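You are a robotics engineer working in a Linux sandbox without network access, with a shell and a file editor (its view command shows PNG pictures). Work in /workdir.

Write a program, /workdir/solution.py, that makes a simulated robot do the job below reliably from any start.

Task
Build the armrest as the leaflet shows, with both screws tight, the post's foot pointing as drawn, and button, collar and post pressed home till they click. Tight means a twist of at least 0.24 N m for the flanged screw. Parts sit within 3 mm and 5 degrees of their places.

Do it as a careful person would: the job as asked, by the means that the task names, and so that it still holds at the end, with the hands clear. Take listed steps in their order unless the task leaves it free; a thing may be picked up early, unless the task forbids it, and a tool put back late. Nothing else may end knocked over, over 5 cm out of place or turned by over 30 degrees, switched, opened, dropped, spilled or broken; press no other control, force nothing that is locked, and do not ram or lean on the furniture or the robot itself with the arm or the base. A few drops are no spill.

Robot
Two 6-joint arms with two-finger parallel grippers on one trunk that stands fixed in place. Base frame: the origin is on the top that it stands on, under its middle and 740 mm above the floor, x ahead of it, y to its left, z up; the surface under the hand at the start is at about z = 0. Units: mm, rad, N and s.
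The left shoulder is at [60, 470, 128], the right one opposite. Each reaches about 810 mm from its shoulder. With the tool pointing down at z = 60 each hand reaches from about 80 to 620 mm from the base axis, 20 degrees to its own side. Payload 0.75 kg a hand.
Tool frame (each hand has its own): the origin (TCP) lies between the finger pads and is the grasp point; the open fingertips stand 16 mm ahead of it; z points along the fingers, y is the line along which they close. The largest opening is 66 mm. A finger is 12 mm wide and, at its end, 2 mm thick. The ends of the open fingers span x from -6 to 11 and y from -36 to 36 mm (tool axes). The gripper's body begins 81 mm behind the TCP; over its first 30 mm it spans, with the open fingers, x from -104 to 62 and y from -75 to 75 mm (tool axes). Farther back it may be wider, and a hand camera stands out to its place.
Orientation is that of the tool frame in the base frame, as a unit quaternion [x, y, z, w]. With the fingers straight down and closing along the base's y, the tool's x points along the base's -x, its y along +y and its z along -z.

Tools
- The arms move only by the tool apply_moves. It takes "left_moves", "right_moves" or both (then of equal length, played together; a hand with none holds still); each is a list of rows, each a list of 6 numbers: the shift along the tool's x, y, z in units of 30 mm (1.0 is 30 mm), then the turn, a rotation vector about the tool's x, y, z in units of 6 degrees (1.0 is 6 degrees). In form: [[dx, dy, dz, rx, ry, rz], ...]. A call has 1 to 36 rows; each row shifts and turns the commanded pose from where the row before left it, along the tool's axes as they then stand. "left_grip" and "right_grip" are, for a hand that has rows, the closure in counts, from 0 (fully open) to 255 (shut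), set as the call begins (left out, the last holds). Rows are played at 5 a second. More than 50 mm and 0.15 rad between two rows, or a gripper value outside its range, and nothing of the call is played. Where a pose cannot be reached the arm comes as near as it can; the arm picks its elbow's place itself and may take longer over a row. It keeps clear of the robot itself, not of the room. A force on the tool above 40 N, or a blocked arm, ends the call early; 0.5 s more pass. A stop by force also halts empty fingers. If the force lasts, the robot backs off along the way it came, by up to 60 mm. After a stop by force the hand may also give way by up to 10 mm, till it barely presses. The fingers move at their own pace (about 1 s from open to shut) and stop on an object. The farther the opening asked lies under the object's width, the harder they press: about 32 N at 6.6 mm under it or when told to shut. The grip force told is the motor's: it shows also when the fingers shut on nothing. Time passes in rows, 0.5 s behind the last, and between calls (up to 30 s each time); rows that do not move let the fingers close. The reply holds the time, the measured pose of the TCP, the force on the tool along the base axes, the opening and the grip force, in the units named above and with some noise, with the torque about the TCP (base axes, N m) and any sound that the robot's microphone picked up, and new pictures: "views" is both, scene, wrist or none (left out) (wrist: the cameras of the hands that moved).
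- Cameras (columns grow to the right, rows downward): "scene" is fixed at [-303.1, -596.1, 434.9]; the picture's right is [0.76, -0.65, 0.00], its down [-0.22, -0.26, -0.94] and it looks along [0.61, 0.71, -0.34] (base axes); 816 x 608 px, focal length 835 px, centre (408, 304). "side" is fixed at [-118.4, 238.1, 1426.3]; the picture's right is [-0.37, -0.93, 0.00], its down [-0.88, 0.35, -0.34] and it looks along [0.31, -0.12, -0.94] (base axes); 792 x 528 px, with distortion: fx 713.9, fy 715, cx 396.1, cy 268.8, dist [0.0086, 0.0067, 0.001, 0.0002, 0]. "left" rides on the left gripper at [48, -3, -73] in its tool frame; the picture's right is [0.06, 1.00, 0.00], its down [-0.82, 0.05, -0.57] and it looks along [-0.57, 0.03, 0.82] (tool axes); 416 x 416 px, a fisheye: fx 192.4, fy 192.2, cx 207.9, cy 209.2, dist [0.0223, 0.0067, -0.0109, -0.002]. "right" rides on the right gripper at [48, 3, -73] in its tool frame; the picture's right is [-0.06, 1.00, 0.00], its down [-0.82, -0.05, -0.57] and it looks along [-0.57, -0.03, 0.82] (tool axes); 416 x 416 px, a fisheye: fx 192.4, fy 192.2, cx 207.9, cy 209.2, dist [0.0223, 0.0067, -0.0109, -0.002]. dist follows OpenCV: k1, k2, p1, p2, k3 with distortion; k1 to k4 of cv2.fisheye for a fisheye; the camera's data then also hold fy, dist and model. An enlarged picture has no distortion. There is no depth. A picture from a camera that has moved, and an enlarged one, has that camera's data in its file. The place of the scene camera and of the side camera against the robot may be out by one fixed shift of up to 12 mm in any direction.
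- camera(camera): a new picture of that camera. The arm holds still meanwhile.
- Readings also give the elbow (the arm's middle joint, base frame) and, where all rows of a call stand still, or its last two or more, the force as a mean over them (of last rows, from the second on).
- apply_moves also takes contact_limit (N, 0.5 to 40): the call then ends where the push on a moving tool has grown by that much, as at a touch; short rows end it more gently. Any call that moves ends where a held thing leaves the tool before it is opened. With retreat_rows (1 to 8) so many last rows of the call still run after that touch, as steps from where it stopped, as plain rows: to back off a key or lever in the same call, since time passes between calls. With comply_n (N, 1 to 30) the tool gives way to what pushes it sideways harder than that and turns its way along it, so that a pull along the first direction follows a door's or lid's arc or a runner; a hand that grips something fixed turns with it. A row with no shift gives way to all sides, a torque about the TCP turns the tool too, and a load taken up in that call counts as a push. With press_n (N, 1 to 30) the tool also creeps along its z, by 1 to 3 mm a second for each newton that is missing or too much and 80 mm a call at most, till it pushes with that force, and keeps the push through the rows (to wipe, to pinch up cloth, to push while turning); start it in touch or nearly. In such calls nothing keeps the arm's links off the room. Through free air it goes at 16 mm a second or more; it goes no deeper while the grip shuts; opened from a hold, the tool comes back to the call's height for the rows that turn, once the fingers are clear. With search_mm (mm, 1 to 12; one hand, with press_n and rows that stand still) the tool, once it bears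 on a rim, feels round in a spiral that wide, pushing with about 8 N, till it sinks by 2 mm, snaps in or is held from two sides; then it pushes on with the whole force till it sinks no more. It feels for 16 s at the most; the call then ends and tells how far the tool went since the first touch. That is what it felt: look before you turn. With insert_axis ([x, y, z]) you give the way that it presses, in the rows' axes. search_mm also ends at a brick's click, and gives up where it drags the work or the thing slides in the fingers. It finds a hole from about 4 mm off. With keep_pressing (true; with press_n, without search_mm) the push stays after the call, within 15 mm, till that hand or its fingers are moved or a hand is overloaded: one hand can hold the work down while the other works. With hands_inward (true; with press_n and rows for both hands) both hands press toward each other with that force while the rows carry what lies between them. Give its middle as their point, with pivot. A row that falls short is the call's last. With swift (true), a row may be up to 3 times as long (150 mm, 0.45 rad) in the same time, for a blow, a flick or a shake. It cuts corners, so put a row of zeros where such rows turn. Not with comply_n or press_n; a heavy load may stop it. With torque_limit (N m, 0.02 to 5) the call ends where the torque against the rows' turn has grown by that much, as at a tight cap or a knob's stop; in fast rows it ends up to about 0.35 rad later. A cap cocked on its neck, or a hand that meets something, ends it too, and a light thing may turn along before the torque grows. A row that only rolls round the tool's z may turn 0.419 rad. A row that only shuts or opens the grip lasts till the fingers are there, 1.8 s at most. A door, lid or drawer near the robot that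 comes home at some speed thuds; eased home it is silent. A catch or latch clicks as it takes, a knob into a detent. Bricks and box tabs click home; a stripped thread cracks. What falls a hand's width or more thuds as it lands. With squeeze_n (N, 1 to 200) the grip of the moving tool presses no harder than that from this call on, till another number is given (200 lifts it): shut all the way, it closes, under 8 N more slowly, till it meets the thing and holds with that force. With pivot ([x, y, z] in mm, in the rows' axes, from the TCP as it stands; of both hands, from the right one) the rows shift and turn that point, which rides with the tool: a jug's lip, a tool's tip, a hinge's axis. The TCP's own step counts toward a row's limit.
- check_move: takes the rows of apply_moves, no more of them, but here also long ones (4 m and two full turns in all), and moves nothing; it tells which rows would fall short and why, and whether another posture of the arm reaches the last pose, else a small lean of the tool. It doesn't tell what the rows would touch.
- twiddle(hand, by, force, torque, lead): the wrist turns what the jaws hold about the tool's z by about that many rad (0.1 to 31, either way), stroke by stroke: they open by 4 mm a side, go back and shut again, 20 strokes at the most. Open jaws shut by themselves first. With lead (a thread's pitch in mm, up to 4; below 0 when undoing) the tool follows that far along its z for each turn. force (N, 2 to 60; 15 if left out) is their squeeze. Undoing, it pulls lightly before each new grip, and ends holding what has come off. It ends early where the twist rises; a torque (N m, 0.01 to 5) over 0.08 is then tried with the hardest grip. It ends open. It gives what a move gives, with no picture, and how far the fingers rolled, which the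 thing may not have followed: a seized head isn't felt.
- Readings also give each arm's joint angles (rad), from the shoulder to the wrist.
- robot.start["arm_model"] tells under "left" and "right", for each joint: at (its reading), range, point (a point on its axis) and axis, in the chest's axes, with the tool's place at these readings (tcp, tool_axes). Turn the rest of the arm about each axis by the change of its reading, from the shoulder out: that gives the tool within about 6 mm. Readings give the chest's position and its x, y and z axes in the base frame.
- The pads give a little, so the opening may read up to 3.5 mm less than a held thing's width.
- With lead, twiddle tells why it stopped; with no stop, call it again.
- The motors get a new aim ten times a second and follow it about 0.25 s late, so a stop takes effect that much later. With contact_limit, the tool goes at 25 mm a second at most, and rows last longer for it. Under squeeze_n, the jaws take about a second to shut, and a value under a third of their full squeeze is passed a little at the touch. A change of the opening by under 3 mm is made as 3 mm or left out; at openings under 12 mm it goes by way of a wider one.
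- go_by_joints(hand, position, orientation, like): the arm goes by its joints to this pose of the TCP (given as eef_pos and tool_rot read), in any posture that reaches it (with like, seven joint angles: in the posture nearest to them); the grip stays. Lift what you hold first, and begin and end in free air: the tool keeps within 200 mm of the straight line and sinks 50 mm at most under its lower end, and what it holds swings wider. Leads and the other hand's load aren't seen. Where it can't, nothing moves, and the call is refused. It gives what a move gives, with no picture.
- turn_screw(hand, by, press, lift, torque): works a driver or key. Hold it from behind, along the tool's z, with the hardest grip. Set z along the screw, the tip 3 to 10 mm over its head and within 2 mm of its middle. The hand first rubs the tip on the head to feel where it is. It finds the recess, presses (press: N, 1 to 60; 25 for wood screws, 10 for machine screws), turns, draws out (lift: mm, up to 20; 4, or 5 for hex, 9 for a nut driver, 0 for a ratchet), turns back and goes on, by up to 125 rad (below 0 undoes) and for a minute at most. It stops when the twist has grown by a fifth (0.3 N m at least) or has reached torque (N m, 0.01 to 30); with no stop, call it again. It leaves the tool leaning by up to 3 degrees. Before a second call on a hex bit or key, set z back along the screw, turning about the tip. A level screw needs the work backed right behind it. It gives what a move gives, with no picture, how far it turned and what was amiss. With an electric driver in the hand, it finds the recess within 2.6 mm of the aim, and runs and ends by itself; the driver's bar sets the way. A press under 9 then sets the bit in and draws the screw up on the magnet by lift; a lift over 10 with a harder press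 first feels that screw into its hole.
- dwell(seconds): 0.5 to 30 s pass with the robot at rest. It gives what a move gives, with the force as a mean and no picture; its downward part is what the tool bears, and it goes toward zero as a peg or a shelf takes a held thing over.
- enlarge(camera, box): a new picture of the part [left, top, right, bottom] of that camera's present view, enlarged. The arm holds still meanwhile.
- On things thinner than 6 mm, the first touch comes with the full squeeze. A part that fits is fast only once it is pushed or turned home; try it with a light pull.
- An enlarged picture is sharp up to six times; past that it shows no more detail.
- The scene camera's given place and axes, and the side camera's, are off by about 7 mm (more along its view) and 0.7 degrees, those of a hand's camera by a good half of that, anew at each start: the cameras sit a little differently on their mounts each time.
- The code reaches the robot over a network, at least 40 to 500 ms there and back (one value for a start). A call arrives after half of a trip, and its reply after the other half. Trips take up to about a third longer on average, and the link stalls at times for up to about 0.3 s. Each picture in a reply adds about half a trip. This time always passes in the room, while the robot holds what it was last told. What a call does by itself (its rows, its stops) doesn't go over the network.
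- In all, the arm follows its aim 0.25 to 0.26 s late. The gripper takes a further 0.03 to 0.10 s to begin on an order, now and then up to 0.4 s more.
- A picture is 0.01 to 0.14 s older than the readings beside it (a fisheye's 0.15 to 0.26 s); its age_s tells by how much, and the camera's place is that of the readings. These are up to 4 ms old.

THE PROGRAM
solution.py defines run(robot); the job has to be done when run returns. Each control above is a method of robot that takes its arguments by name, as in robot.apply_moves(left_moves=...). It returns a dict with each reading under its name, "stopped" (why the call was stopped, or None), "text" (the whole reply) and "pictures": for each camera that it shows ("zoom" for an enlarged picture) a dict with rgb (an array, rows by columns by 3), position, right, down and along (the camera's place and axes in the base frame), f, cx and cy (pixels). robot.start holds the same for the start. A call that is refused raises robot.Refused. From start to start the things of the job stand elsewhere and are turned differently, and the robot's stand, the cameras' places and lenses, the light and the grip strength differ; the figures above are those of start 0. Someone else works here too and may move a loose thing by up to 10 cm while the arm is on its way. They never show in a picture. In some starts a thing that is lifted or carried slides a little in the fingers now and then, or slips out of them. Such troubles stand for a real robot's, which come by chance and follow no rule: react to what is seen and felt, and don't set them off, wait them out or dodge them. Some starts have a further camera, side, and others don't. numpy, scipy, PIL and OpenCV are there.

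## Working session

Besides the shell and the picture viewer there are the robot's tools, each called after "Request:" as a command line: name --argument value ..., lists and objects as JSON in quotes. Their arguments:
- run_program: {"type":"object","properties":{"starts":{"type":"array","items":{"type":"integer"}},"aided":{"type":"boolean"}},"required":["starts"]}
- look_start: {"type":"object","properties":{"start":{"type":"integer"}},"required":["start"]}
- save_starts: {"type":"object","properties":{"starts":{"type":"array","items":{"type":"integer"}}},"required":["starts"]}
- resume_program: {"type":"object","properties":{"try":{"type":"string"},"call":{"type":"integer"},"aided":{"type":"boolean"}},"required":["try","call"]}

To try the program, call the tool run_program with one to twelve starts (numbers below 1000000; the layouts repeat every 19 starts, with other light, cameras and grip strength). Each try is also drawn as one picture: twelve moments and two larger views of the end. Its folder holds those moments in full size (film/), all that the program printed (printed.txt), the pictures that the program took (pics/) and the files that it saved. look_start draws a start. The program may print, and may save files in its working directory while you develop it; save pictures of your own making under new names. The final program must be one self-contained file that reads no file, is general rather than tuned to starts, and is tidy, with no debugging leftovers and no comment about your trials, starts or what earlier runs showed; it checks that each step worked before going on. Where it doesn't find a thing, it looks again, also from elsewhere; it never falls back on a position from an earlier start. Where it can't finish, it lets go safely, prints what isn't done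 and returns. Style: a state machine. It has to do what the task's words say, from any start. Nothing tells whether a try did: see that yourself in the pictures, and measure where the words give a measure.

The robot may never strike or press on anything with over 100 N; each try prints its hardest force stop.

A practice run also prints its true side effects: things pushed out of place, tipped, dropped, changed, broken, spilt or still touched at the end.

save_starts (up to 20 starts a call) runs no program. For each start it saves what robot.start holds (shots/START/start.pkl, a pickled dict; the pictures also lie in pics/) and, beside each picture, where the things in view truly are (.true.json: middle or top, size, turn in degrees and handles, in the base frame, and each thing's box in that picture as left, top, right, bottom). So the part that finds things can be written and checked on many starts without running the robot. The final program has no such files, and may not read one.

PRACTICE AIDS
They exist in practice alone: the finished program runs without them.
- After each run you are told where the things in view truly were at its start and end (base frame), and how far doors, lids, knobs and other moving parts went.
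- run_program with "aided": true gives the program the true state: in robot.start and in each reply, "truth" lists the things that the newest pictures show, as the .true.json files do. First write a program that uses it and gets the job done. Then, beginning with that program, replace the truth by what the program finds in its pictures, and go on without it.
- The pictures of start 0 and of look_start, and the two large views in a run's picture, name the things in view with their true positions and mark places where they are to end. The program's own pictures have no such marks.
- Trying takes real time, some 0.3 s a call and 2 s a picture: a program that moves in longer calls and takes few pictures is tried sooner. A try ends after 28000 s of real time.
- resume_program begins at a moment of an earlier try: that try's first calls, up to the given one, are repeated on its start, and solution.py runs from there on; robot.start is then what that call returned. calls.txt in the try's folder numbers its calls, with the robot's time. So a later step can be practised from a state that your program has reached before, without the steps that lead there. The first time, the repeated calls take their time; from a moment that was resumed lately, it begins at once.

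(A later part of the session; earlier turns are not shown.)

Request:
run_program --starts '[38,39,50,51,52,53,54,55,56,57,58,60]' --aided true

```text
start 38: the program ran to its end; ended at 1206 s after 698 calls; force stops 0; side effects: none; picture: runs/055_start38/film.png
truly, at the start (base frame, mm): backing plate middle [335.0, 240.0, 24.0], turned 0.0 degrees; arm sleeve middle [313.0, 434.0, 50.0], turned 164.0 degrees; button spring middle [269.0, 114.0, 13.0], turned -168.0 degrees; flanged screw middle [470.0, 62.0, 9.0], turned 33.0 degrees; flanged screw middle [369.0, -191.0, 9.0], turned -156.0 degrees; height button middle [323.0, -183.0, 11.0], turned -7.0 degrees; guide collar middle [120.0, -142.0, 9.0], turned 159.0 degrees; arm post middle [483.0, -111.0, 24.0], turned 1.0 degrees; arm pad middle [345.0, 35.0, 31.0], turned -90.0 degrees; leaflet middle [629.0, 75.0, 133.0], turned -90.0 degrees; cross screwdriver middle [435.0, -284.0, 15.0], turned -24.0 degrees
truly, at the end (base frame, mm): backing plate middle [345.0, 34.0, 40.0], turned -90.0 degrees; arm sleeve middle [345.0, 34.0, 92.0], turned -90.0 degrees; button spring middle [345.0, -19.0, 64.0], turned -88.0 degrees; flanged screw middle [345.0, 119.0, 47.0], turned 114.0 degrees; flanged screw middle [344.0, -51.0, 47.0], turned -84.0 degrees; height button middle [345.0, -19.0, 70.0], turned 143.0 degrees; guide collar middle [345.0, 34.0, 139.0], turned 90.0 degrees; arm post middle [382.0, 34.0, 129.0], turned -90.0 degrees; cross screwdriver middle [432.0, -283.0, 15.0], turned -24.0 degrees; insulating tape middle [635.0, 515.0, 10.0], turned -90.0 degrees; arm pad middle [345.0, 34.0, 31.0], turned -90.0 degrees; marker pen middle [655.0, -405.0, 9.0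], turned -105.0 degrees; leaflet middle [629.0, 75.0, 133.0], turned -90.0 degrees
The armrest is built.

start 39: the program ran to its end; ended at 1432 s after 964 calls; force stops 0; side effects: none; picture: runs/055_start39/film.png
truly, at the start (base frame, mm): backing plate middle [385.0, 240.0, 24.0], turned 0.0 degrees; arm sleeve middle [324.0, 425.0, 50.0], turned 60.0 degrees; button spring middle [245.0, -217.0, 13.0], turned 121.0 degrees; flanged screw middle [234.0, 2.0, 9.0], turned -16.0 degrees; flanged screw middle [237.0, -148.0, 9.0], turned -43.0 degrees; height button middle [298.0, 108.0, 11.0], turned 76.0 degrees; guide collar middle [487.0, -4.0, 13.0], turned 98.0 degrees; arm post middle [519.0, 18.0, 39.0], turned 96.0 degrees; arm pad middle [395.0, 35.0, 31.0], turned -90.0 degrees; cross screwdriver middle [447.0, -292.0, 15.0], turned -13.0 degrees; leaflet middle [676.0, 78.0, 133.0], turned -88.0 degrees
truly, at the end (base frame, mm): backing plate middle [396.0, 35.0, 40.0], turned -91.0 degrees; arm sleeve middle [395.0, 35.0, 92.0], turned -90.0 degrees; button spring middle [394.0, -18.0, 64.0], turned -88.0 degrees; flanged screw middle [396.0, 120.0, 47.0], turned 113.0 degrees; flanged screw middle [395.0, -50.0, 47.0], turned -152.0 degrees; height button middle [394.0, -18.0, 70.0], turned 120.0 degrees; guide collar middle [395.0, 35.0, 139.0], turned 90.0 degrees; arm post middle [431.0, 35.0, 129.0], turned -90.0 degrees; cross screwdriver middle [447.0, -289.0, 15.0], turned -13.0 degrees; arm pad middle [395.0, 35.0, 31.0], turned -90.0 degrees; insulating tape middle [685.0, 515.0, 10.0], turned -90.0 degrees
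The armrest is built.

start 50: the program ran to its end; ended at 1353 s after 905 calls; force stops 0; side effects: none; picture: runs/055_start50/film.png
truly, at the start (base frame, mm): backing plate middle [385.0, 190.0, 24.0], turned 0.0 degrees; arm sleeve middle [278.0, 370.0, 50.0], turned 4.0 degrees; button spring middle [475.0, 32.0, 5.0], turned 90.0 degrees; flanged screw middle [286.0, 275.0, 9.0], turned -22.0 degrees; flanged screw middle [469.0, -17.0, 9.0], turned 66.0 degrees; height button middle [541.0, -282.0, 11.0], turned 25.0 degrees; guide collar middle [124.0, -84.0, 9.0], turned 155.0 degrees; arm post middle [473.0, -205.0, 22.0], turned 105.0 degrees; arm pad middle [395.0, -15.0, 31.0], turned -90.0 degrees; cross screwdriver middle [316.0, -358.0, 15.0], turned 4.0 degrees; leaflet middle [677.0, 85.0, 133.0], turned -91.0 degrees
truly, at the end (base frame, mm): backing plate middle [394.0, -14.0, 40.0], turned -90.0 degrees; arm sleeve middle [394.0, -14.0, 92.0], turned -90.0 degrees; button spring middle [394.0, -67.0, 64.0], turned 11.0 degrees; flanged screw middle [394.0, 71.0, 47.0], turned 80.0 degrees; flanged screw middle [394.0, -99.0, 47.0], turned -44.0 degrees; height button middle [394.0, -67.0, 70.0], turned -137.0 degrees; guide collar middle [394.0, -14.0, 139.0], turned 91.0 degrees; arm post middle [431.0, -14.0, 129.0], turned -90.0 degrees; cross screwdriver middle [317.0, -359.0, 15.0], turned 5.0 degrees; insulating tape middle [685.0, 465.0, 10.0], turned -90.0 degrees
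laying the parts within reach: no hand can take the spring as it lies
running the screws down: the left hand was stopped: out of reach
setting the spring in: no hand can take the spring as it lies
setting the spring in: no hand can take the spring as it lies
The armrest is built.

start 51: the program ran to its end; ended at 1177 s after 786 calls; force stops 0; side effects: none; picture: runs/055_start51/film.png
truly, at the start (base frame, mm): backing plate middle [385.0, 190.0, 24.0], turned 0.0 degrees; arm sleeve middle [280.0, 327.0, 50.0], turned -25.0 degrees; button spring middle [196.0, -232.0, 13.0], turned -23.0 degrees; flanged screw middle [198.0, -82.0, 9.0], turned 35.0 degrees; flanged screw middle [526.0, 23.0, 9.0], turned 92.0 degrees; height button middle [376.0, -209.0, 11.0], turned -43.0 degrees; guide collar middle [494.0, -100.0, 9.0], turned 158.0 degrees; arm post middle [501.0, -211.0, 31.0], turned -62.0 degrees; arm pad middle [395.0, -15.0, 31.0], turned -90.0 degrees; cross screwdriver middle [284.0, -300.0, 15.0], turned 7.0 degrees; leaflet middle [679.0, 25.0, 133.0], turned -90.0 degrees
truly, at the end (base frame, mm): backing plate middle [394.0, -15.0, 40.0], turned 90.0 degrees; arm sleeve middle [394.0, -15.0, 92.0], turned -90.0 degrees; button spring middle [394.0, -68.0, 64.0], turned 131.0 degrees; flanged screw middle [394.0, -100.0, 47.0], turned 68.0 degrees; flanged screw middle [395.0, 70.0, 47.0], turned -177.0 degrees; height button middle [394.0, -68.0, 70.0], turned -27.0 degrees; guide collar middle [394.0, -15.0, 139.0], turned -90.0 degrees; arm post middle [430.0, -15.0, 129.0], turned -90.0 degrees; cross screwdriver middle [281.0, -300.0, 15.0], turned 7.0 degrees; insulating tape middle [685.0, 465.0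, 10.0], turned -90.0 degrees
laying the plate over the studs: the left hand was stopped: stopped in row 6 (left hand): the held thing left the tool; the commanded pose is now the measured one
The armrest is built.

start 52: the program ran to its end; ended at 1395 s after 721 calls; force stops 0; side effects: none; picture: runs/055_start52/film.png
truly, at the start (base frame, mm): backing plate middle [335.0, 240.0, 24.0], turned 0.0 degrees; arm sleeve middle [260.0, 414.0, 50.0], turned -91.0 degrees; button spring middle [180.0, 134.0, 13.0], turned 175.0 degrees; flanged screw middle [453.0, -28.0, 9.0], turned 58.0 degrees; flanged screw middle [482.0, -91.0, 9.0], turned -131.0 degrees; height button middle [144.0, 20.0, 11.0], turned 59.0 degrees; guide collar middle [469.0, 63.0, 9.0], turned 142.0 degrees; arm post middle [345.0, -182.0, 22.0], turned -10.0 degrees; arm pad middle [345.0, 35.0, 31.0], turned -90.0 degrees; leaflet middle [629.0, 75.0, 133.0], turned -90.0 degrees; cross screwdriver middle [430.0, -302.0, 15.0], turned 7.0 degrees; insulating tape middle [635.0, 515.0, 10.0], turned -90.0 degrees
truly, at the end (base frame, mm): backing plate middle [345.0, 35.0, 40.0], turned -91.0 degrees; arm sleeve middle [345.0, 35.0, 92.0], turned -91.0 degrees; button spring middle [344.0, -19.0, 64.0], turned 171.0 degrees; flanged screw middle [346.0, 120.0, 47.0], turned -82.0 degrees; flanged screw middle [344.0, -50.0, 47.0], turned 169.0 degrees; height button middle [344.0, -18.0, 70.0], turned -35.0 degrees; guide collar middle [345.0, 35.0, 139.0], turned 89.0 degrees; arm post middle [381.0, 34.0, 129.0], turned -91.0 degrees; cross screwdriver middle [430.0, -309.0, 15.0], turned 5.0 degrees; insulating tape middle [635.0, 515.0, 10.0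], turned -90.0 degrees; arm pad middle [345.0, 35.0, 31.0], turned -91.0 degrees; marker pen middle [655.0, -405.0, 9.0], turned -105.0 degrees; leaflet middle [629.0, 75.0, 133.0], turned -90.0 degrees
The armrest is built.

start 53: the program ran to its end; ended at 1271 s after 751 calls; force stops 0; side effects: none; picture: runs/055_start53/film.png
truly, at the start (base frame, mm): backing plate middle [385.0, 240.0, 24.0], turned 0.0 degrees; arm sleeve middle [335.0, 400.0, 50.0], turned -145.0 degrees; button spring middle [316.0, 97.0, 5.0], turned -92.0 degrees; flanged screw middle [171.0, -90.0, 9.0], turned -101.0 degrees; flanged screw middle [412.0, -201.0, 9.0], turned 87.0 degrees; height button middle [352.0, -135.0, 11.0], turned -161.0 degrees; guide collar middle [153.0, 61.0, 9.0], turned -69.0 degrees; arm post middle [185.0, -189.0, 22.0], turned 99.0 degrees; arm pad middle [395.0, 35.0, 31.0], turned -90.0 degrees; cross screwdriver middle [379.0, -281.0, 15.0], turned 11.0 degrees; leaflet middle [639.0, -30.0, 133.0], turned -93.0 degrees
truly, at the end (base frame, mm): backing plate middle [396.0, 36.0, 40.0], turned -90.0 degrees; arm sleeve middle [397.0, 36.0, 92.0], turned -90.0 degrees; button spring middle [397.0, -17.0, 64.0], turned 106.0 degrees; flanged screw middle [396.0, 121.0, 47.0], turned 14.0 degrees; flanged screw middle [396.0, -49.0, 47.0], turned -23.0 degrees; height button middle [397.0, -17.0, 70.0], turned -175.0 degrees; guide collar middle [397.0, 36.0, 139.0], turned -89.0 degrees; arm post middle [433.0, 36.0, 129.0], turned -90.0 degrees; cross screwdriver middle [380.0, -279.0, 15.0], turned 10.0 degrees; arm pad middle [396.0, 36.0, 31.0], turned -90.0 degrees; insulating tape middle [685.0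, 515.0, 10.0], turned -90.0 degrees
pressing the post home: the right hand was stopped: stopped in row 11 (right hand): the held thing left the tool; the commanded pose is now the measured one
The armrest is built.

start 54: the program ran to its end; ended at 1264 s after 706 calls; force stops 0; side effects: none; picture: runs/055_start54/film.png
truly, at the start (base frame, mm): backing plate middle [335.0, 240.0, 24.0], turned 0.0 degrees; arm sleeve middle [345.0, 418.0, 50.0], turned -88.0 degrees; button spring middle [277.0, -190.0, 13.0], turned 46.0 degrees; flanged screw middle [159.0, -22.0, 9.0], turned 92.0 degrees; flanged screw middle [506.0, -44.0, 9.0], turned -107.0 degrees; height button middle [498.0, -88.0, 11.0], turned -179.0 degrees; guide collar middle [443.0, -101.0, 9.0], turned 82.0 degrees; arm post middle [433.0, 23.0, 29.0], turned 15.0 degrees; cross screwdriver middle [448.0, -235.0, 15.0], turned 27.0 degrees; arm pad middle [345.0, 35.0, 31.0], turned -90.0 degrees; leaflet middle [629.0, 75.0, 133.0], turned -90.0 degrees
truly, at the end (base frame, mm): backing plate middle [345.0, 34.0, 40.0], turned -91.0 degrees; arm sleeve middle [345.0, 34.0, 92.0], turned -91.0 degrees; button spring middle [344.0, -19.0, 64.0], turned -161.0 degrees; flanged screw middle [346.0, 119.0, 47.0], turned -97.0 degrees; flanged screw middle [344.0, -51.0, 47.0], turned 103.0 degrees; height button middle [344.0, -19.0, 70.0], turned -120.0 degrees; guide collar middle [345.0, 34.0, 139.0], turned 90.0 degrees; arm post middle [381.0, 33.0, 129.0], turned -91.0 degrees; cross screwdriver middle [446.0, -237.0, 15.0], turned 27.0 degrees; insulating tape middle [635.0, 515.0, 10.0], turned -90.0 degrees; arm pad middle [345.0, 34.0, 31.0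], turned -91.0 degrees; marker pen middle [655.0, -405.0, 9.0], turned -105.0 degrees; leaflet middle [629.0, 75.0, 133.0], turned -90.0 degrees
The armrest is built.

start 55: the program ran to its end; ended at 1309 s after 759 calls; force stops 0; side effects: none; picture: runs/055_start55/film.png
truly, at the start (base frame, mm): backing plate middle [335.0, 240.0, 24.0], turned 0.0 degrees; arm sleeve middle [360.0, 360.0, 50.0], turned 161.0 degrees; button spring middle [226.0, -84.0, 13.0], turned -170.0 degrees; flanged screw middle [268.0, 136.0, 9.0], turned -17.0 degrees; flanged screw middle [152.0, 136.0, 9.0], turned -168.0 degrees; height button middle [513.0, -217.0, 11.0], turned -42.0 degrees; guide collar middle [153.0, -214.0, 9.0], turned 99.0 degrees; arm post middle [480.0, -63.0, 29.0], turned 12.0 degrees; arm pad middle [345.0, 35.0, 31.0], turned -90.0 degrees; cross screwdriver middle [456.0, -301.0, 15.0], turned 12.0 degrees; leaflet middle [619.0, 101.0, 133.0], turned -87.0 degrees
truly, at the end (base frame, mm): backing plate middle [344.0, 34.0, 40.0], turned -90.0 degrees; arm sleeve middle [344.0, 34.0, 92.0], turned -90.0 degrees; button spring middle [344.0, -19.0, 64.0], turned -171.0 degrees; flanged screw middle [344.0, -51.0, 47.0], turned 30.0 degrees; flanged screw middle [344.0, 119.0, 47.0], turned -90.0 degrees; height button middle [344.0, -19.0, 70.0], turned 120.0 degrees; guide collar middle [344.0, 34.0, 139.0], turned 91.0 degrees; arm post middle [480.0, -63.0, 29.0], turned 12.0 degrees; cross screwdriver middle [454.0, -306.0, 15.0], turned 10.0 degrees; insulating tape middle [635.0, 515.0, 10.0], turned -90.0 degrees; arm pad middle [344.0, 34.0, 31.0], turned -90.0 degrees; marker pen middle [655.0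, -405.0, 9.0], turned -105.0 degrees; leaflet middle [619.0, 101.0, 133.0], turned -87.0 degrees
laying the parts within reach: no hand can take the post as it lies
pressing the post home: no hand can take the post as it lies
pressing the post home: no hand can take the post as it lies
pressing the post home: no hand can take the post as it lies
pressing the post home: no hand can take the post as it lies
pressing the post home: no hand can take the post as it lies
pressing the post home: no hand can take the post as it lies
pressing the post home: no hand can take the post as it lies
pressing the post home: no hand can take the post as it lies
pressing the post home: no hand can take the post as it lies
pressing the post home: no hand can take the post as it lies
pressing the post home: no hand can take the post as it lies
pressing the post home: no hand can take the post as it lies
Not done: pressing the post home; taking the hands clear

start 56: the program ran to its end; ended at 551 s after 409 calls; force stops 0; side effects: none; picture: runs/055_start56/film.png
truly, at the start (base frame, mm): backing plate middle [385.0, 190.0, 24.0], turned 0.0 degrees; arm sleeve middle [267.0, 312.0, 50.0], turned 139.0 degrees; button spring middle [426.0, -206.0, 13.0], turned 52.0 degrees; flanged screw middle [316.0, -246.0, 9.0], turned -73.0 degrees; flanged screw middle [484.0, 107.0, 9.0], turned 68.0 degrees; height button middle [248.0, -135.0, 11.0], turned 157.0 degrees; guide collar middle [121.0, -143.0, 9.0], turned -117.0 degrees; arm post middle [510.0, -82.0, 28.0], turned 6.0 degrees; arm pad middle [395.0, -15.0, 31.0], turned -90.0 degrees; cross screwdriver middle [445.0, -321.0, 15.0], turned 23.0 degrees; leaflet middle [679.0, 25.0, 133.0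], turned -90.0 degrees
truly, at the end (base frame, mm): backing plate middle [395.0, -15.0, 40.0], turned -90.0 degrees; arm sleeve middle [394.0, -15.0, 92.0], turned -90.0 degrees; button spring middle [426.0, -206.0, 13.0], turned 52.0 degrees; flanged screw middle [395.0, -100.0, 54.0], turned 27.0 degrees; flanged screw middle [508.0, 35.0, 6.0], turned -174.0 degrees; height button middle [248.0, -135.0, 11.0], turned 157.0 degrees; guide collar middle [121.0, -143.0, 9.0], turned -117.0 degrees; arm post middle [510.0, -82.0, 28.0], turned 6.0 degrees; cross screwdriver middle [445.0, -321.0, 15.0], turned 23.0 degrees; insulating tape middle [685.0, 465.0, 10.0], turned -90.0 degrees; arm pad middle [395.0, -15.0, 31.0], turned -90.0 degrees
laying the parts within reach: no hand can take the post as it lies
setting the screws in: no hand can take the screw as it lies
setting the screws in: no hand can take the screw as it lies
setting the screws in: no hand can take the screw as it lies
setting the screws in: no hand can take the screw as it lies
setting the screws in: no hand can take the screw as it lies
setting the screws in: no hand can take the screw as it lies
setting the screws in: no hand can take the screw as it lies
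setting the screws in: no hand can take the screw as it lies
setting the screws in: no hand can take the screw as it lies
setting the screws in: no hand can take the screw as it lies
setting the screws in: no hand can take the screw as it lies
setting the screws in: no hand can take the screw as it lies
Not done: setting the screws in; running the screws down; tightening the screws; putting the screwdriver back; setting the spring in; pressing the button home; pressing the collar home; pressing the post home; taking the hands clear

start 57: the program ran to its end; ended at 1012 s after 620 calls; force stops 0; side effects: none; picture: runs/055_start57/film.png
truly, at the start (base frame, mm): backing plate middle [335.0, 240.0, 24.0], turned 0.0 degrees; arm sleeve middle [313.0, 434.0, 50.0], turned 164.0 degrees; button spring middle [269.0, 114.0, 13.0], turned -168.0 degrees; flanged screw middle [470.0, 62.0, 9.0], turned 33.0 degrees; flanged screw middle [369.0, -191.0, 9.0], turned -156.0 degrees; height button middle [323.0, -183.0, 11.0], turned -7.0 degrees; guide collar middle [120.0, -142.0, 9.0], turned 159.0 degrees; arm post middle [483.0, -111.0, 24.0], turned 1.0 degrees; arm pad middle [345.0, 35.0, 31.0], turned -90.0 degrees; leaflet middle [629.0, 75.0, 133.0], turned -90.0 degrees; cross screwdriver middle [435.0, -284.0, 15.0], turned -24.0 degrees
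truly, at the end (base frame, mm): backing plate middle [345.0, 35.0, 40.0], turned -91.0 degrees; arm sleeve middle [345.0, 35.0, 92.0], turned -91.0 degrees; button spring middle [344.0, -18.0, 64.0], turned -89.0 degrees; flanged screw middle [346.0, 120.0, 47.0], turned 106.0 degrees; flanged screw middle [344.0, -50.0, 47.0], turned 120.0 degrees; height button middle [344.0, -18.0, 70.0], turned -82.0 degrees; guide collar middle [345.0, 35.0, 139.0], turned 89.0 degrees; arm post middle [381.0, 35.0, 129.0], turned -90.0 degrees; cross screwdriver middle [434.0, -284.0, 15.0], turned -24.0 degrees; insulating tape middle [635.0, 515.0, 10.0], turned -90.0 degrees; arm pad middle [345.0, 35.0, 31.0], turned -91.0 degrees; marker pen middle [655.0, -405.0, 9.0], turned -105.0 degrees
The armrest is built.

start 58: the program ran to its end; ended at 1566 s after 971 calls; force stops 0; side effects: none; picture: runs/055_start58/film.png
truly, at the start (base frame, mm): backing plate middle [385.0, 240.0, 24.0], turned 0.0 degrees; arm sleeve middle [324.0, 425.0, 50.0], turned 60.0 degrees; button spring middle [245.0, -217.0, 13.0], turned 121.0 degrees; flanged screw middle [234.0, 2.0, 9.0], turned -16.0 degrees; flanged screw middle [237.0, -148.0, 9.0], turned -43.0 degrees; height button middle [298.0, 108.0, 11.0], turned 76.0 degrees; guide collar middle [487.0, -4.0, 13.0], turned 98.0 degrees; arm post middle [519.0, 18.0, 39.0], turned 96.0 degrees; arm pad middle [395.0, 35.0, 31.0], turned -90.0 degrees; cross screwdriver middle [447.0, -292.0, 15.0], turned -13.0 degrees; leaflet middle [676.0, 78.0, 133.0], turned -88.0 degrees
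truly, at the end (base frame, mm): backing plate middle [395.0, 35.0, 40.0], turned -90.0 degrees; arm sleeve middle [395.0, 35.0, 92.0], turned -90.0 degrees; button spring middle [394.0, -18.0, 64.0], turned -90.0 degrees; flanged screw middle [396.0, 120.0, 47.0], turned 38.0 degrees; flanged screw middle [394.0, -50.0, 47.0], turned 65.0 degrees; height button middle [394.0, -18.0, 70.0], turned 87.0 degrees; guide collar middle [395.0, 35.0, 139.0], turned 90.0 degrees; arm post middle [431.0, 35.0, 129.0], turned -91.0 degrees; cross screwdriver middle [446.0, -294.0, 15.0], turned -14.0 degrees; arm pad middle [395.0, 35.0, 31.0], turned -91.0 degrees; insulating tape middle [685.0, 515.0, 10.0], turned -90.0 degrees
The armrest is built.

start 60: the program ran to its end; ended at 1116 s after 710 calls; force stops 0; side effects: none; picture: runs/055_start60/film.png
truly, at the start (base frame, mm): backing plate middle [385.0, 240.0, 24.0], turned 0.0 degrees; arm sleeve middle [417.0, 375.0, 50.0], turned -14.0 degrees; button spring middle [283.0, -184.0, 13.0], turned 31.0 degrees; flanged screw middle [366.0, -143.0, 9.0], turned 36.0 degrees; flanged screw middle [238.0, -49.0, 9.0], turned 122.0 degrees; height button middle [161.0, -61.0, 11.0], turned 169.0 degrees; guide collar middle [618.0, -181.0, 9.0], turned -34.0 degrees; arm post middle [235.0, 43.0, 30.0], turned -180.0 degrees; cross screwdriver middle [293.0, -279.0, 15.0], turned -8.0 degrees; arm pad middle [395.0, 35.0, 31.0], turned -90.0 degrees; leaflet middle [649.0, 149.0, 133.0], turned -87.0 degrees
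truly, at the end (base frame, mm): backing plate middle [395.0, 34.0, 40.0], turned -90.0 degrees; arm sleeve middle [394.0, 35.0, 92.0], turned -90.0 degrees; button spring middle [394.0, -18.0, 64.0], turned 177.0 degrees; flanged screw middle [394.0, -51.0, 47.0], turned 125.0 degrees; flanged screw middle [395.0, 119.0, 47.0], turned -24.0 degrees; height button middle [394.0, -18.0, 70.0], turned 64.0 degrees; guide collar middle [394.0, 35.0, 139.0], turned 90.0 degrees; arm post middle [431.0, 34.0, 129.0], turned -91.0 degrees; cross screwdriver middle [293.0, -277.0, 15.0], turned -9.0 degrees; leaflet middle [649.0, 149.0, 133.0], turned -87.0 degrees; arm pad middle [395.0, 34.0, 31.0], turned -90.0 degrees; insulating tape middle [685.0, 515.0, 10.0], turned -90.0 degrees
The armrest is built.
```

```bash
cd /workdir; cp -r dev tmp/dev_055; grep -v " jig \| stroke " runs/055_start55/log.txt | cut -c1-190 | head -24; echo ...; grep -n "post" runs/055_start55/log.txt | cut -c1-170 | tail -32 | head -14; ls runs/055_start55/*.pkl
```

```text
2 2s mount l 0.95 [1.24 -1.92 -0.01]
7 6s mount r 0.97 [0.69 -1.41 -0.69]
10 7s leaflet  [514.8 269.1 -0.5] 0.83 0.62
30 37s large  plate sh 0.98 n 2105 sc 1.87 moved  p [332.8 241.9 23.9] tilt 2 ERR [0.08 0.03 -0.13] yaw 0 tilt 0 z 22.0 #1
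30 37s large  screwdriver sh 0.81 n 1306 sc 1.49 moved  p [448.1 -299.9 12.2] tilt 88 ERR [-2.4 -0.1 -2.8] yaw 12 tilt 0 z 0.0 #2
30 37s large  sleeve sh 0.76 n 2955 sc 1.65 moved  p [358.1 361.5 50.4] tilt 1 ERR [-0.36 -0.24 0.42] yaw 161 tilt 0 z 0.0 #3
30 37s large  post sh 0.87 n 1416 sc 1.55 moved  p [475.8 -62.6 28.3] tilt 88 ERR [-0.12 -0.64 -0.67] yaw 12 tilt 88 z -4.0 #4
35 62s examine r [220.6 -84.0 10.0] 4 spr0:1.96 scr1:1.40 spr1:1.22 scr0:1.07 ERR [0.09 -0.07 0.40] yaw -170 tilt 0 z 0.0 #5
40 75s examine l [149.7 141.1 10.0] 4 scr0:2.11 scr1:1.84 scr2:1.75 spr0:1.15 ERR [0.02 -0.50 -0.92] yaw -168 tilt 0 z 0.0 #6
44 80s examine l [149.7 141.1 10.0] 4 scr0:2.10 scr0:2.10 scr1:1.46 scr1:1.46 ERR [0.02 -0.50 -0.92] yaw -168 tilt 0 z 0.0 #7
48 86s examine l [265.3 139.5 10.0] 4 scr0:1.66 scr1:1.41 scr2:1.33 spr0:0.97 ERR [-0.36 -0.40 -1.14] yaw -17 tilt 0 z 0.0 #8
52 93s examine l [265.3 139.5 10.0] 4 scr0:1.88 scr0:1.88 scr2:1.56 scr2:1.55 ERR [-0.36 -0.40 -1.14] yaw -17 tilt 0 z 0.0 #9
57 106s examine r [149.6 -205.4 10.0] 4 col0:1.78 spr1:1.15 scr0:0.78 col1:0.78 ERR [0.39 0.56 -1.50] yaw 99 tilt 0 z 0.0 #10
61 114s examine r [506.3 -215.2 10.0] 4.00 but0:1.55 but1:1.15 but2:0.65 ERR [-0.31 0.98 -0.62] yaw -42 tilt 0 z 0.0 #11
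61 114s state  ARRANGE
checkpoint 61 ARRANGE real 220 cpu 34
61 TROUBLE ARRANGE m_hand.Trouble: no hand can take the post as it lies ['step', 'do_arrange', 'keep_in_reach', 'rearrange']
63 127s state  PLATE
checkpoint 63 PLATE real 263 cpu 50
70 142s refit l pad sh 0.82 n 119 sc 0.00 moved [0.04 0.07 0.04 -0.03 -0.00 0.01] p [341.5 36.9 44.0] tilt 0 ERR [0.0 0.1 13.0] yaw -90 tilt 0 z 12.0 #12
70 142s pick l plate 48 0.00 1.84 62
74 149s inspect l plate sh 0.96 n 594 sc 1.91 moved [0.04 0.23 0.19 -0.04 0.08 0.02] p [332.9 242.2 24.2] tilt 0 ERR [0.12 0.26 0.19] yaw 0 tilt 0 z 22.0 #13
76 154s at grasp l [0.03 -0.06 0.52] [1.4 -1.2 2.4]
78 157s closed l 47.10 33.20 48
...
13:30 37s large  post sh 0.87 n 1416 sc 1.55 moved  p [475.8 -62.6 28.3] tilt 88 ERR [-0.12 -0.64 -0.67] yaw 12 tilt 88 z -4.0 #4
30:61 TROUBLE ARRANGE m_hand.Trouble: no hand can take the post as it lies ['step', 'do_arrange', 'keep_in_reach', 'rearrange']
243:532 950s large  post sh 0.90 n 1231 sc 1.53 moved  p [475.9 -62.7 27.8] tilt 88 ERR [-0.03 -0.76 -1.23] yaw 12 tilt 88 z -4.0 #67
314:644 TROUBLE POST m_hand.Trouble: no hand can take the post as it lies ['step', 'do_post', 'mount', 'set_in', 'fetch', 'rearrange']
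317:654 1130s large  post sh 0.94 n 839 sc 1.56 moved  p [476.2 -62.8 27.2] tilt 88 ERR [0.33 -0.79 -1.79] yaw 12 tilt 88 z -4.0 #89
318:654 TROUBLE POST m_hand.Trouble: no hand can take the post as it lies ['step', 'do_post', 'mount', 'set_in', 'fetch', 'rearrange']
321:664 1146s large  post sh 0.93 n 829 sc 1.54 moved  p [476.3 -62.7 27.3] tilt 88 ERR [0.40 -0.68 -1.75] yaw 12 tilt 88 z -4.0 #90
322:664 TROUBLE POST m_hand.Trouble: no hand can take the post as it lies ['step', 'do_post', 'mount', 'set_in', 'fetch', 'rearrange']
325:674 1163s large  post sh 0.94 n 835 sc 1.55 moved  p [476.2 -62.8 27.4] tilt 88 ERR [0.33 -0.84 -1.56] yaw 12 tilt 88 z -4.0 #91
326:674 TROUBLE POST m_hand.Trouble: no hand can take the post as it lies ['step', 'do_post', 'mount', 'set_in', 'fetch', 'rearrange']
329:684 1180s large  post sh 0.91 n 844 sc 1.53 moved  p [476.1 -62.7 27.5] tilt 88 ERR [0.20 -0.69 -1.55] yaw 12 tilt 88 z -4.0 #92
330:684 TROUBLE POST m_hand.Trouble: no hand can take the post as it lies ['step', 'do_post', 'mount', 'set_in', 'fetch', 'rearrange']
333:694 1197s large  post sh 0.94 n 837 sc 1.56 moved  p [476.3 -62.7 27.2] tilt 88 ERR [0.35 -0.77 -1.84] yaw 12 tilt 88 z -4.0 #93
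334:694 TROUBLE POST m_hand.Trouble: no hand can take the post as it lies ['step', 'do_post', 'mount', 'set_in', 'fetch', 'rearrange']
runs/055_start55/ck_143.pkl
runs/055_start55/ck_210.pkl
runs/055_start55/ck_412.pkl
runs/055_start55/ck_507.pkl
runs/055_start55/ck_532.pkl
runs/055_start55/ck_557.pkl
runs/055_start55/ck_606.pkl
runs/055_start55/ck_61.pkl
runs/055_start55/ck_63.pkl
runs/055_start55/ck_644.pkl
runs/055_start55/ck_95.pkl
runs/055_start55/fits.pkl
```

```bash
cd /workdir; grep -v " jig \| stroke " runs/055_start56/log.txt | cut -c1-190 | head -110; ls runs/055_start56/*.pkl
```

```text
2 2s mount r 1.00 [0.6 1.6 4.5]
7 4s mount l 0.98 [-1.9 0.6 2.3]
10 6s leaflet  [586.5 38.4 0.1] 0.78 0.69
30 31s large  plate sh 0.99 n 2335 sc 1.84 moved  p [386.6 203.7 23.8] tilt 1 ERR [0.14 -0.14 -0.23] yaw 0 tilt 0 z 22.0 #1
30 31s large  screwdriver sh 0.80 n 1634 sc 1.54 moved  p [443.8 -308.6 11.6] tilt 87 ERR [-2.6 -1.4 -3.4] yaw 23 tilt 0 z 0.0 #2
30 31s large  sleeve sh 0.81 n 2726 sc 1.68 moved  p [268.7 325.6 50.1] tilt 0 ERR [0.14 -0.30 0.11] yaw 139 tilt 0 z 0.0 #3
30 31s large  post sh 0.91 n 1624 sc 1.67 moved  p [511.9 -69.0 27.4] tilt 88 ERR [0.42 -0.82 -0.59] yaw 6 tilt 88 z -4.0 #4
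35 51s examine r [427.4 -194.3 10.0] 4 spr0:1.65 scr1:1.22 spr1:1.01 scr2:1.00 ERR [-0.14 1.13 -1.71] yaw 52 tilt 0 z 0.0 #5
40 62s examine l [485.5 123.0 10.0] 4 scr0:2.00 scr1:1.73 scr2:1.62 spr0:1.10 ERR [-0.04 -0.84 -1.33] yaw 68 tilt 0 z 0.0 #6
44 67s examine l [485.5 123.0 10.0] 4 scr0:2.06 scr0:2.06 scr1:1.36 scr2:1.29 ERR [0.40 -0.15 -1.21] yaw 68 tilt 0 z 0.0 #7
49 78s examine r [316.7 -234.3 10.0] 4 scr0:2.12 scr1:1.86 scr2:1.72 spr0:1.18 ERR [-0.38 0.15 -0.91] yaw -73 tilt 0 z 0.0 #8
53 84s examine r [316.7 -234.3 10.0] 4 scr0:2.11 scr0:2.11 scr1:1.43 scr2:1.28 ERR [-0.38 0.15 -0.91] yaw -73 tilt 0 z 0.0 #9
57 91s examine r [250.4 -121.9 10.0] 4 but0:2.05 but1:1.64 but2:1.22 spr1:0.74 ERR [-0.02 0.24 -0.49] yaw 157 tilt 0 z 0.0 #10
61 96s examine r [132.0 -124.1 10.0] 4 col0:1.76 spr1:1.19 col1:0.97 spr0:0.95 ERR [-0.2 -0.3 -2.3] yaw -117 tilt 0 z 0.0 #11
61 96s state  ARRANGE
checkpoint 61 ARRANGE real 176 cpu 29
61 TROUBLE ARRANGE m_hand.Trouble: no hand can take the post as it lies ['step', 'do_arrange', 'keep_in_reach', 'rearrange']
63 108s state  PLATE
checkpoint 63 PLATE real 241 cpu 45
69 120s refit r pad sh 0.88 n 103 sc 0.00 moved [-0.09 -0.28 0.04 0.02 -0.00 0.02] p [396.4 -1.4 44.0] tilt 0 ERR [-0.1 -0.3 13.0] yaw -90 tilt 0 z 12.0 #12
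69 120s pick l plate 48 20.00 3.82 62
74 128s inspect l plate sh 0.95 n 551 sc 1.90 moved [-0.09 0.25 -0.03 0.39 0.13 -0.02] p [386.5 204.0 24.0] tilt 0 ERR [0.06 0.12 -0.03] yaw 0 tilt 0 z 22.0 #13
81 138s at grasp l [-0.09 1.03 -0.41] [2.6 -0.2 -3.3]
83 140s closed l 47.30 30.70 48
84 142s leave l 19.98 2.12 56
90 147s refit l pad sh 0.73 n 27 sc 0.00 moved [-0.01 1.52 -0.01 -0.01 -0.00 0.00] p [396.3 0.1 44.0] tilt 0 ERR [-0.1 1.2 13.0] yaw -90 tilt 0 z 12.0 #14
90 147s hold l plate sh 0.91 n 325 sc 0.00 moved [0.03 0.25 0.15 -0.14 0.35 0.30] p [395.0 1.7 72.8] tilt 2 ERR [-0.45 -0.19 -0.22] yaw -90 tilt 2 z 67.0 #15
94 152s refit l pad sh 0.81 n 61 sc 0.00 moved [-0.19 -0.28 0.02 0.01 0.00 0.03] p [396.2 -1.7 44.1] tilt 0 ERR [-0.3 -0.6 13.1] yaw -90 tilt 0 z 12.0 #16
94 152s hold l plate sh 0.93 n 330 sc 0.00 moved [0.06 0.13 0.26 0.09 0.09 -0.00] p [396.4 -2.2 58.0] tilt 0 ERR [-0.03 -0.07 -0.03] yaw -90 tilt 0 z 56.0 #17
95 154s lowered l -0.33 [-1.9 4.7 3.5] [-0.9 1.1 -7.3]
100 158s confirm l plate sh 1.00 n 499 sc 0.00 moved [-0.39 1.41 0.62 -0.04 -0.36 -0.12] p [395.8 -0.3 40.7] tilt 0 ERR [0.33 -0.15 0.67] yaw -90 tilt 0 z 38.0 #18
100 158s refit l plate sh 1.00 n 493 sc 0.00 moved [-0.34 1.40 0.14 -0.04 -0.00 -0.11] p [395.8 -0.3 40.2] tilt 0 ERR [0.38 -0.16 0.19] yaw -90 tilt 0 z 38.0 #19
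100 158s state  SLEEVE
checkpoint 100 SLEEVE real 310 cpu 49
107 168s refit r pad sh 0.87 n 107 sc 0.00 moved [-0.10 0.12 0.05 0.03 0.00 0.02] p [396.1 -1.6 44.1] tilt 0 ERR [-0.4 -0.4 13.1] yaw -90 tilt 0 z 12.0 #20
107 168s pick l sleeve 31.20 20.00 2.67 45
112 175s inspect l sleeve sh 0.88 n 1028 sc 1.73 moved [0.02 -0.03 -0.28 -0.06 0.11 0.10] p [268.7 325.6 49.7] tilt 0 ERR [0.16 -0.33 -0.28] yaw 139 tilt 0 z 0.0 #21
113 175s key l 0.64 21.40
114 175s key l 0.02 -38.84
120 184s at grasp l [-0.34 -0.28 -0.71] [3.7 -2.8 -1.7]
122 186s closed l 30.70 30.70 31.20
123 188s leave l 19.94 1.36 39
129 194s refit l pad sh 1.00 n 3 sc 0.00 moved [0.10 0.59 -0.00 -0.00 0.00 0.02] p [396.2 -1.0 44.1] tilt 0 ERR [-0.3 0.1 13.1] yaw -90 tilt 0 z 12.0 #22
129 194s hold l sleeve sh 0.72 n 301 sc 0.00 moved [-0.13 -0.07 0.47 0.27 0.02 -0.05] p [396.2 -0.9 125.6] tilt 1 ERR [-0.20 0.22 0.56] yaw -90 tilt 1 z 74.0 #23
133 199s refit l pad sh 0.94 n 33 sc 0.00 moved [0.37 0.74 -0.16 -0.01 -0.00 -0.04] p [396.4 -0.8 43.9] tilt 0 ERR [-0.0 0.3 12.9] yaw -90 tilt 0 z 12.0 #24
133 199s hold l sleeve sh 0.71 n 250 sc 0.00 moved [-0.02 0.81 0.16 -0.52 -0.05 -0.01] p [395.8 -1.1 108.9] tilt 1 ERR [0.35 1.06 0.89] yaw -90 tilt 1 z 57.0 #25
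139 207s lowered l 1.02 [-0.9 2.6 8.1] [-0.4 1.0 -7.0]
140 208s slid l 1.02 [0.2 -1.3 9.6]
145 212s confirm l sleeve sh 0.85 n 928 sc 0.00 moved [0.30 0.56 -0.29 -0.36 -0.01 -0.00] p [396.4 -1.1 91.8] tilt 0 ERR [0.92 0.07 -0.19] yaw -90 tilt 0 z 42.0 #26
146 212s key l 0.44 3.90
147 212s key l 0.01 -38.20
147 212s refit l sleeve sh 0.87 n 981 sc 0.00 moved [0.36 0.72 -0.07 -0.06 -0.02 -0.13] p [396.4 -0.9 92.0] tilt 0 ERR [0.98 0.23 0.03] yaw -90 tilt 0 z 42.0 #27
147 212s state  INSERT
checkpoint 147 INSERT real 389 cpu 55
147 212s pick r screw 20 1.40 1.18 34
152 223s inspect r screw sh 0.99 n 154 sc 1.97 moved [0.6 0.2 -0.2 -0.6 -0.9 3.9] p [317.6 -231.8 7.9] tilt 1 ERR [0.25 0.34 -1.12] yaw -73 tilt 0 z 0.0 #28
154 227s at grasp r [0.30 0.19 0.70] [2.0 0.1 2.7]
156 229s closed r 18.50 30.50 20
157 231s leave r 0.06 0.79 28
162 236s refit r pad sh 0.83 n 156 sc 0.00 moved [0.09 0.49 -0.01 -0.00 0.00 0.02] p [396.2 -1.1 44.1] tilt 0 ERR [-0.3 0.1 13.1] yaw -90 tilt 0 z 12.0 #29
162 236s hold r screw sh 0.97 n 112 sc 0.00 moved [-0.02 -0.06 0.47 0.36 0.91 0.00] p [396.4 -85.5 86.6] tilt 1 ERR [-0.06 0.60 -0.39] yaw 27 tilt 1 z 78.0 #30
165 240s refit r pad sh 0.76 n 18 sc 0.00 moved [-0.25 1.02 0.00 -0.00 0.00 -0.04] p [395.9 -0.1 44.1] tilt 0 ERR [-0.5 1.1 13.1] yaw -90 tilt 0 z 12.0 #31
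165 240s hold r screw sh 0.96 n 112 sc 0.00 moved [-0.01 0.14 -0.38 -0.08 -0.08 -0.00] p [396.7 -84.8 62.0] tilt 1 ERR [0.24 0.31 -0.01] yaw 27 tilt 1 z 54.0 #32
167 244s felt r -0.14 [-4.2 -5.6 12.4]
178 255s lowered r -1.09 [-6.4 -5.5 -0.3] [0.2 -0.4 -5.2]
183 259s confirm r screw sh 0.99 n 154 sc 0.00 moved [0.2 -0.9 2.4 -1.1 -0.6 0.0] p [396.5 -87.0 54.8] tilt 1 ERR [0.04 -0.83 0.81] yaw 27 tilt 0 z 45.0 #33
183 259s gleam  2.43
183 259s refit r screw sh 0.98 n 150 sc 0.00 moved [0.01 -0.05 0.03 -0.01 -0.01 -0.00] p [396.3 -86.1 52.4] tilt 0 ERR [-0.16 -0.01 -1.57] yaw 27 tilt 0 z 45.0 #34
183 259s pick l screw 20 1.41 1.49 34
188 271s inspect l screw sh 0.12 n 19 sc 0.06 moved [-14.4 2.4 0.1 1.0 0.6 -0.3] p [471.5 123.1 7.9] tilt 0 ERR [-14.0 2.3 -1.1] yaw 68 tilt 0 z 0.0 #35
206 298s large  post sh 0.94 n 1359 sc 1.65 moved  p [512.2 -69.1 27.0] tilt 88 ERR [0.74 -0.91 -0.96] yaw 6 tilt 88 z -4.0 #36
210 308s examine l [510.5 49.3 10.0] 4.00 scr1:1.43 scr2:0.87 spr0:0.86 scr0:0.70 ERR [0.3 2.6 1.9] yaw -174 tilt 57 z -8.0 #37
210 308s pick l screw 20 25.73 19.43 27
214 315s inspect l screw sh 0.73 n 99 sc 1.32 moved [-1.1 -1.9 -0.9 0.3 1.3 -6.5] p [508.7 49.5 7.0] tilt 56 ERR [-0.73 0.63 1.00] yaw -174 tilt 57 z -8.0 #38
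214 TROUBLE INSERT m_hand.Trouble: no hand can take the screw as it lies ['step', 'do_insert', 'mount', 'set_in', 'fetch', 'rearrange']
228 330s examine l [510.9 50.0 10.0] 2.00 scr1:1.44 spr0:0.88 scr2:0.85 scr0:0.85 ERR [0.51 1.35 1.66] yaw -174 tilt 57 z -8.0 #39
228 330s pick l screw 20 26.05 23.99 27
232 336s inspect l screw sh 0.74 n 105 sc 1.34 moved [-1.4 -0.6 -1.4 0.7 3.1 -2.8] p [508.6 49.6 6.3] tilt 57 ERR [-0.88 0.73 0.29] yaw -174 tilt 57 z -8.0 #40
232 TROUBLE INSERT m_hand.Trouble: no hand can take the screw as it lies ['step', 'do_insert', 'mount', 'set_in', 'fetch', 'rearrange']
246 352s examine l [510.1 50.1 10.0] 2.00 scr1:1.46 scr0:0.84 spr0:0.81 scr2:0.73 ERR [0.4 1.9 2.0] yaw -174 tilt 57 z -8.0 #41
246 352s pick l screw 20 25.83 27.82 30
250 358s inspect l screw sh 0.64 n 83 sc 1.24 moved [-0.2 -1.5 -1.8 1.1 4.2 -5.0] p [509.6 49.3 6.2] tilt 58 ERR [0.17 0.42 0.20] yaw -174 tilt 57 z -8.0 #42
250 TROUBLE INSERT m_hand.Trouble: no hand can take the screw as it lies ['step', 'do_insert', 'mount', 'set_in', 'fetch', 'rearrange']
264 374s examine l [510.3 49.3 10.0] 2.00 scr1:1.44 scr2:0.92 scr0:0.88 spr0:0.75 ERR [0.44 -0.20 -0.57] yaw -174 tilt 57 z -8.0 #43
264 TROUBLE INSERT m_hand.Trouble: no hand can take the screw as it lies ['step', 'do_insert', 'mount', 'set_in', 'fetch', 'rearrange']
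278 390s examine l [510.5 49.4 10.0] 2.00 scr1:1.40 spr0:0.97 scr2:0.91 scr0:0.82 ERR [0.3 2.9 2.4] yaw -174 tilt 57 z -8.0 #44
282 396s examine l [510.5 49.4 10.0] 2.00 scr1:1.33 scr1:1.31 scr0:0.88 spr0:0.85 ERR [1.94 0.68 -0.55] yaw -174 tilt 57 z -8.0 #45
282 TROUBLE INSERT m_hand.Trouble: no hand can take the screw as it lies ['step', 'do_insert', 'mount', 'set_in', 'fetch', 'rearrange']
296 412s examine l [510.9 49.7 10.0] 2.00 scr1:1.42 scr0:0.84 spr0:0.79 scr2:0.78 ERR [0.40 1.44 1.58] yaw -174 tilt 57 z -8.0 #46
296 412s pick l screw 20 25.70 31.77 27
300 418s inspect l screw sh 0.72 n 102 sc 1.30 moved [-1.3 0.6 -0.7 0.7 3.0 -3.9] p [508.6 50.8 6.8] tilt 57 ERR [-0.87 2.00 0.85] yaw -174 tilt 57 z -8.0 #47
300 TROUBLE INSERT m_hand.Trouble: no hand can take the screw as it lies ['step', 'do_insert', 'mount', 'set_in', 'fetch', 'rearrange']
314 434s examine l [510.3 50.1 10.0] 2.00 scr1:1.44 scr2:0.89 scr0:0.86 spr0:0.82 ERR [0.44 1.33 1.51] yaw -174 tilt 57 z -8.0 #48
314 434s pick l screw 20 25.71 35.53 27
318 440s inspect l screw sh 0.74 n 99 sc 1.34 moved [-1.1 -0.6 -1.4 0.7 2.9 -2.7] p [508.8 49.6 6.1] tilt 56 ERR [-0.69 0.71 0.10] yaw -174 tilt 57 z -8.0 #49
318 TROUBLE INSERT m_hand.Trouble: no hand can take the screw as it lies ['step', 'do_insert', 'mount', 'set_in', 'fetch', 'rearrange']
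332 455s examine l [511.4 49.8 10.0] 2.00 scr1:1.40 spr0:0.87 scr0:0.85 scr2:0.72 ERR [0.39 1.57 1.80] yaw -174 tilt 57 z -8.0 #50
332 455s pick l screw 20 25.70 38.76 27
336 461s inspect l screw sh 0.68 n 88 sc 1.29 moved [-0.0 -1.5 -1.9 1.1 4.3 -4.5] p [509.8 48.9 5.9] tilt 58 ERR [0.37 0.06 -0.12] yaw -174 tilt 57 z -8.0 #51
336 TROUBLE INSERT m_hand.Trouble: no hand can take the screw as it lies ['step', 'do_insert', 'mount', 'set_in', 'fetch', 'rearrange']
350 477s examine l [510.5 49.7 10.0] 2.00 scr1:1.44 scr2:0.91 spr0:0.89 scr0:0.85 ERR [0.47 1.41 1.61] yaw -174 tilt 57 z -8.0 #52
350 477s pick l screw 20 25.39 42.77 27
354 483s inspect l screw sh 0.69 n 96 sc 1.29 moved [-1.4 -0.2 -0.9 0.6 2.8 -2.6] p [508.6 50.0 6.7] tilt 56 ERR [-0.90 1.18 0.69] yaw -174 tilt 57 z -8.0 #53
354 TROUBLE INSERT m_hand.Trouble: no hand can take the screw as it lies ['step', 'do_insert', 'mount', 'set_in', 'fetch', 'rearrange']
368 499s examine l [510.3 49.3 10.0] 2.00 scr1:1.45 scr2:0.92 scr0:0.82 spr0:0.82 ERR [0.2 2.7 2.1] yaw -174 tilt 57 z -8.0 #54
368 499s pick l screw 20 25.71 45.42 30
372 505s inspect l screw sh 0.76 n 103 sc 1.36 moved [-1.0 -1.7 -2.0 0.3 1.3 -8.1] p [508.7 49.8 6.1] tilt 56 ERR [-0.72 0.94 0.12] yaw -174 tilt 57 z -8.0 #55
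372 TROUBLE INSERT m_hand.Trouble: no hand can take the screw as it lies ['step', 'do_insert', 'mount', 'set_in', 'fetch', 'rearrange']
386 521s examine l [510.0 50.0 10.0] 2.00 scr1:1.44 spr0:0.92 scr0:0.89 scr2:0.75 ERR [0.37 1.52 1.48] yaw -174 tilt 57 z -8.0 #56
386 521s pick l screw 20 25.69 50.67 27
runs/055_start56/ck_100.pkl
runs/055_start56/ck_147.pkl
runs/055_start56/ck_61.pkl
runs/055_start56/ck_63.pkl
runs/055_start56/fits.pkl
```

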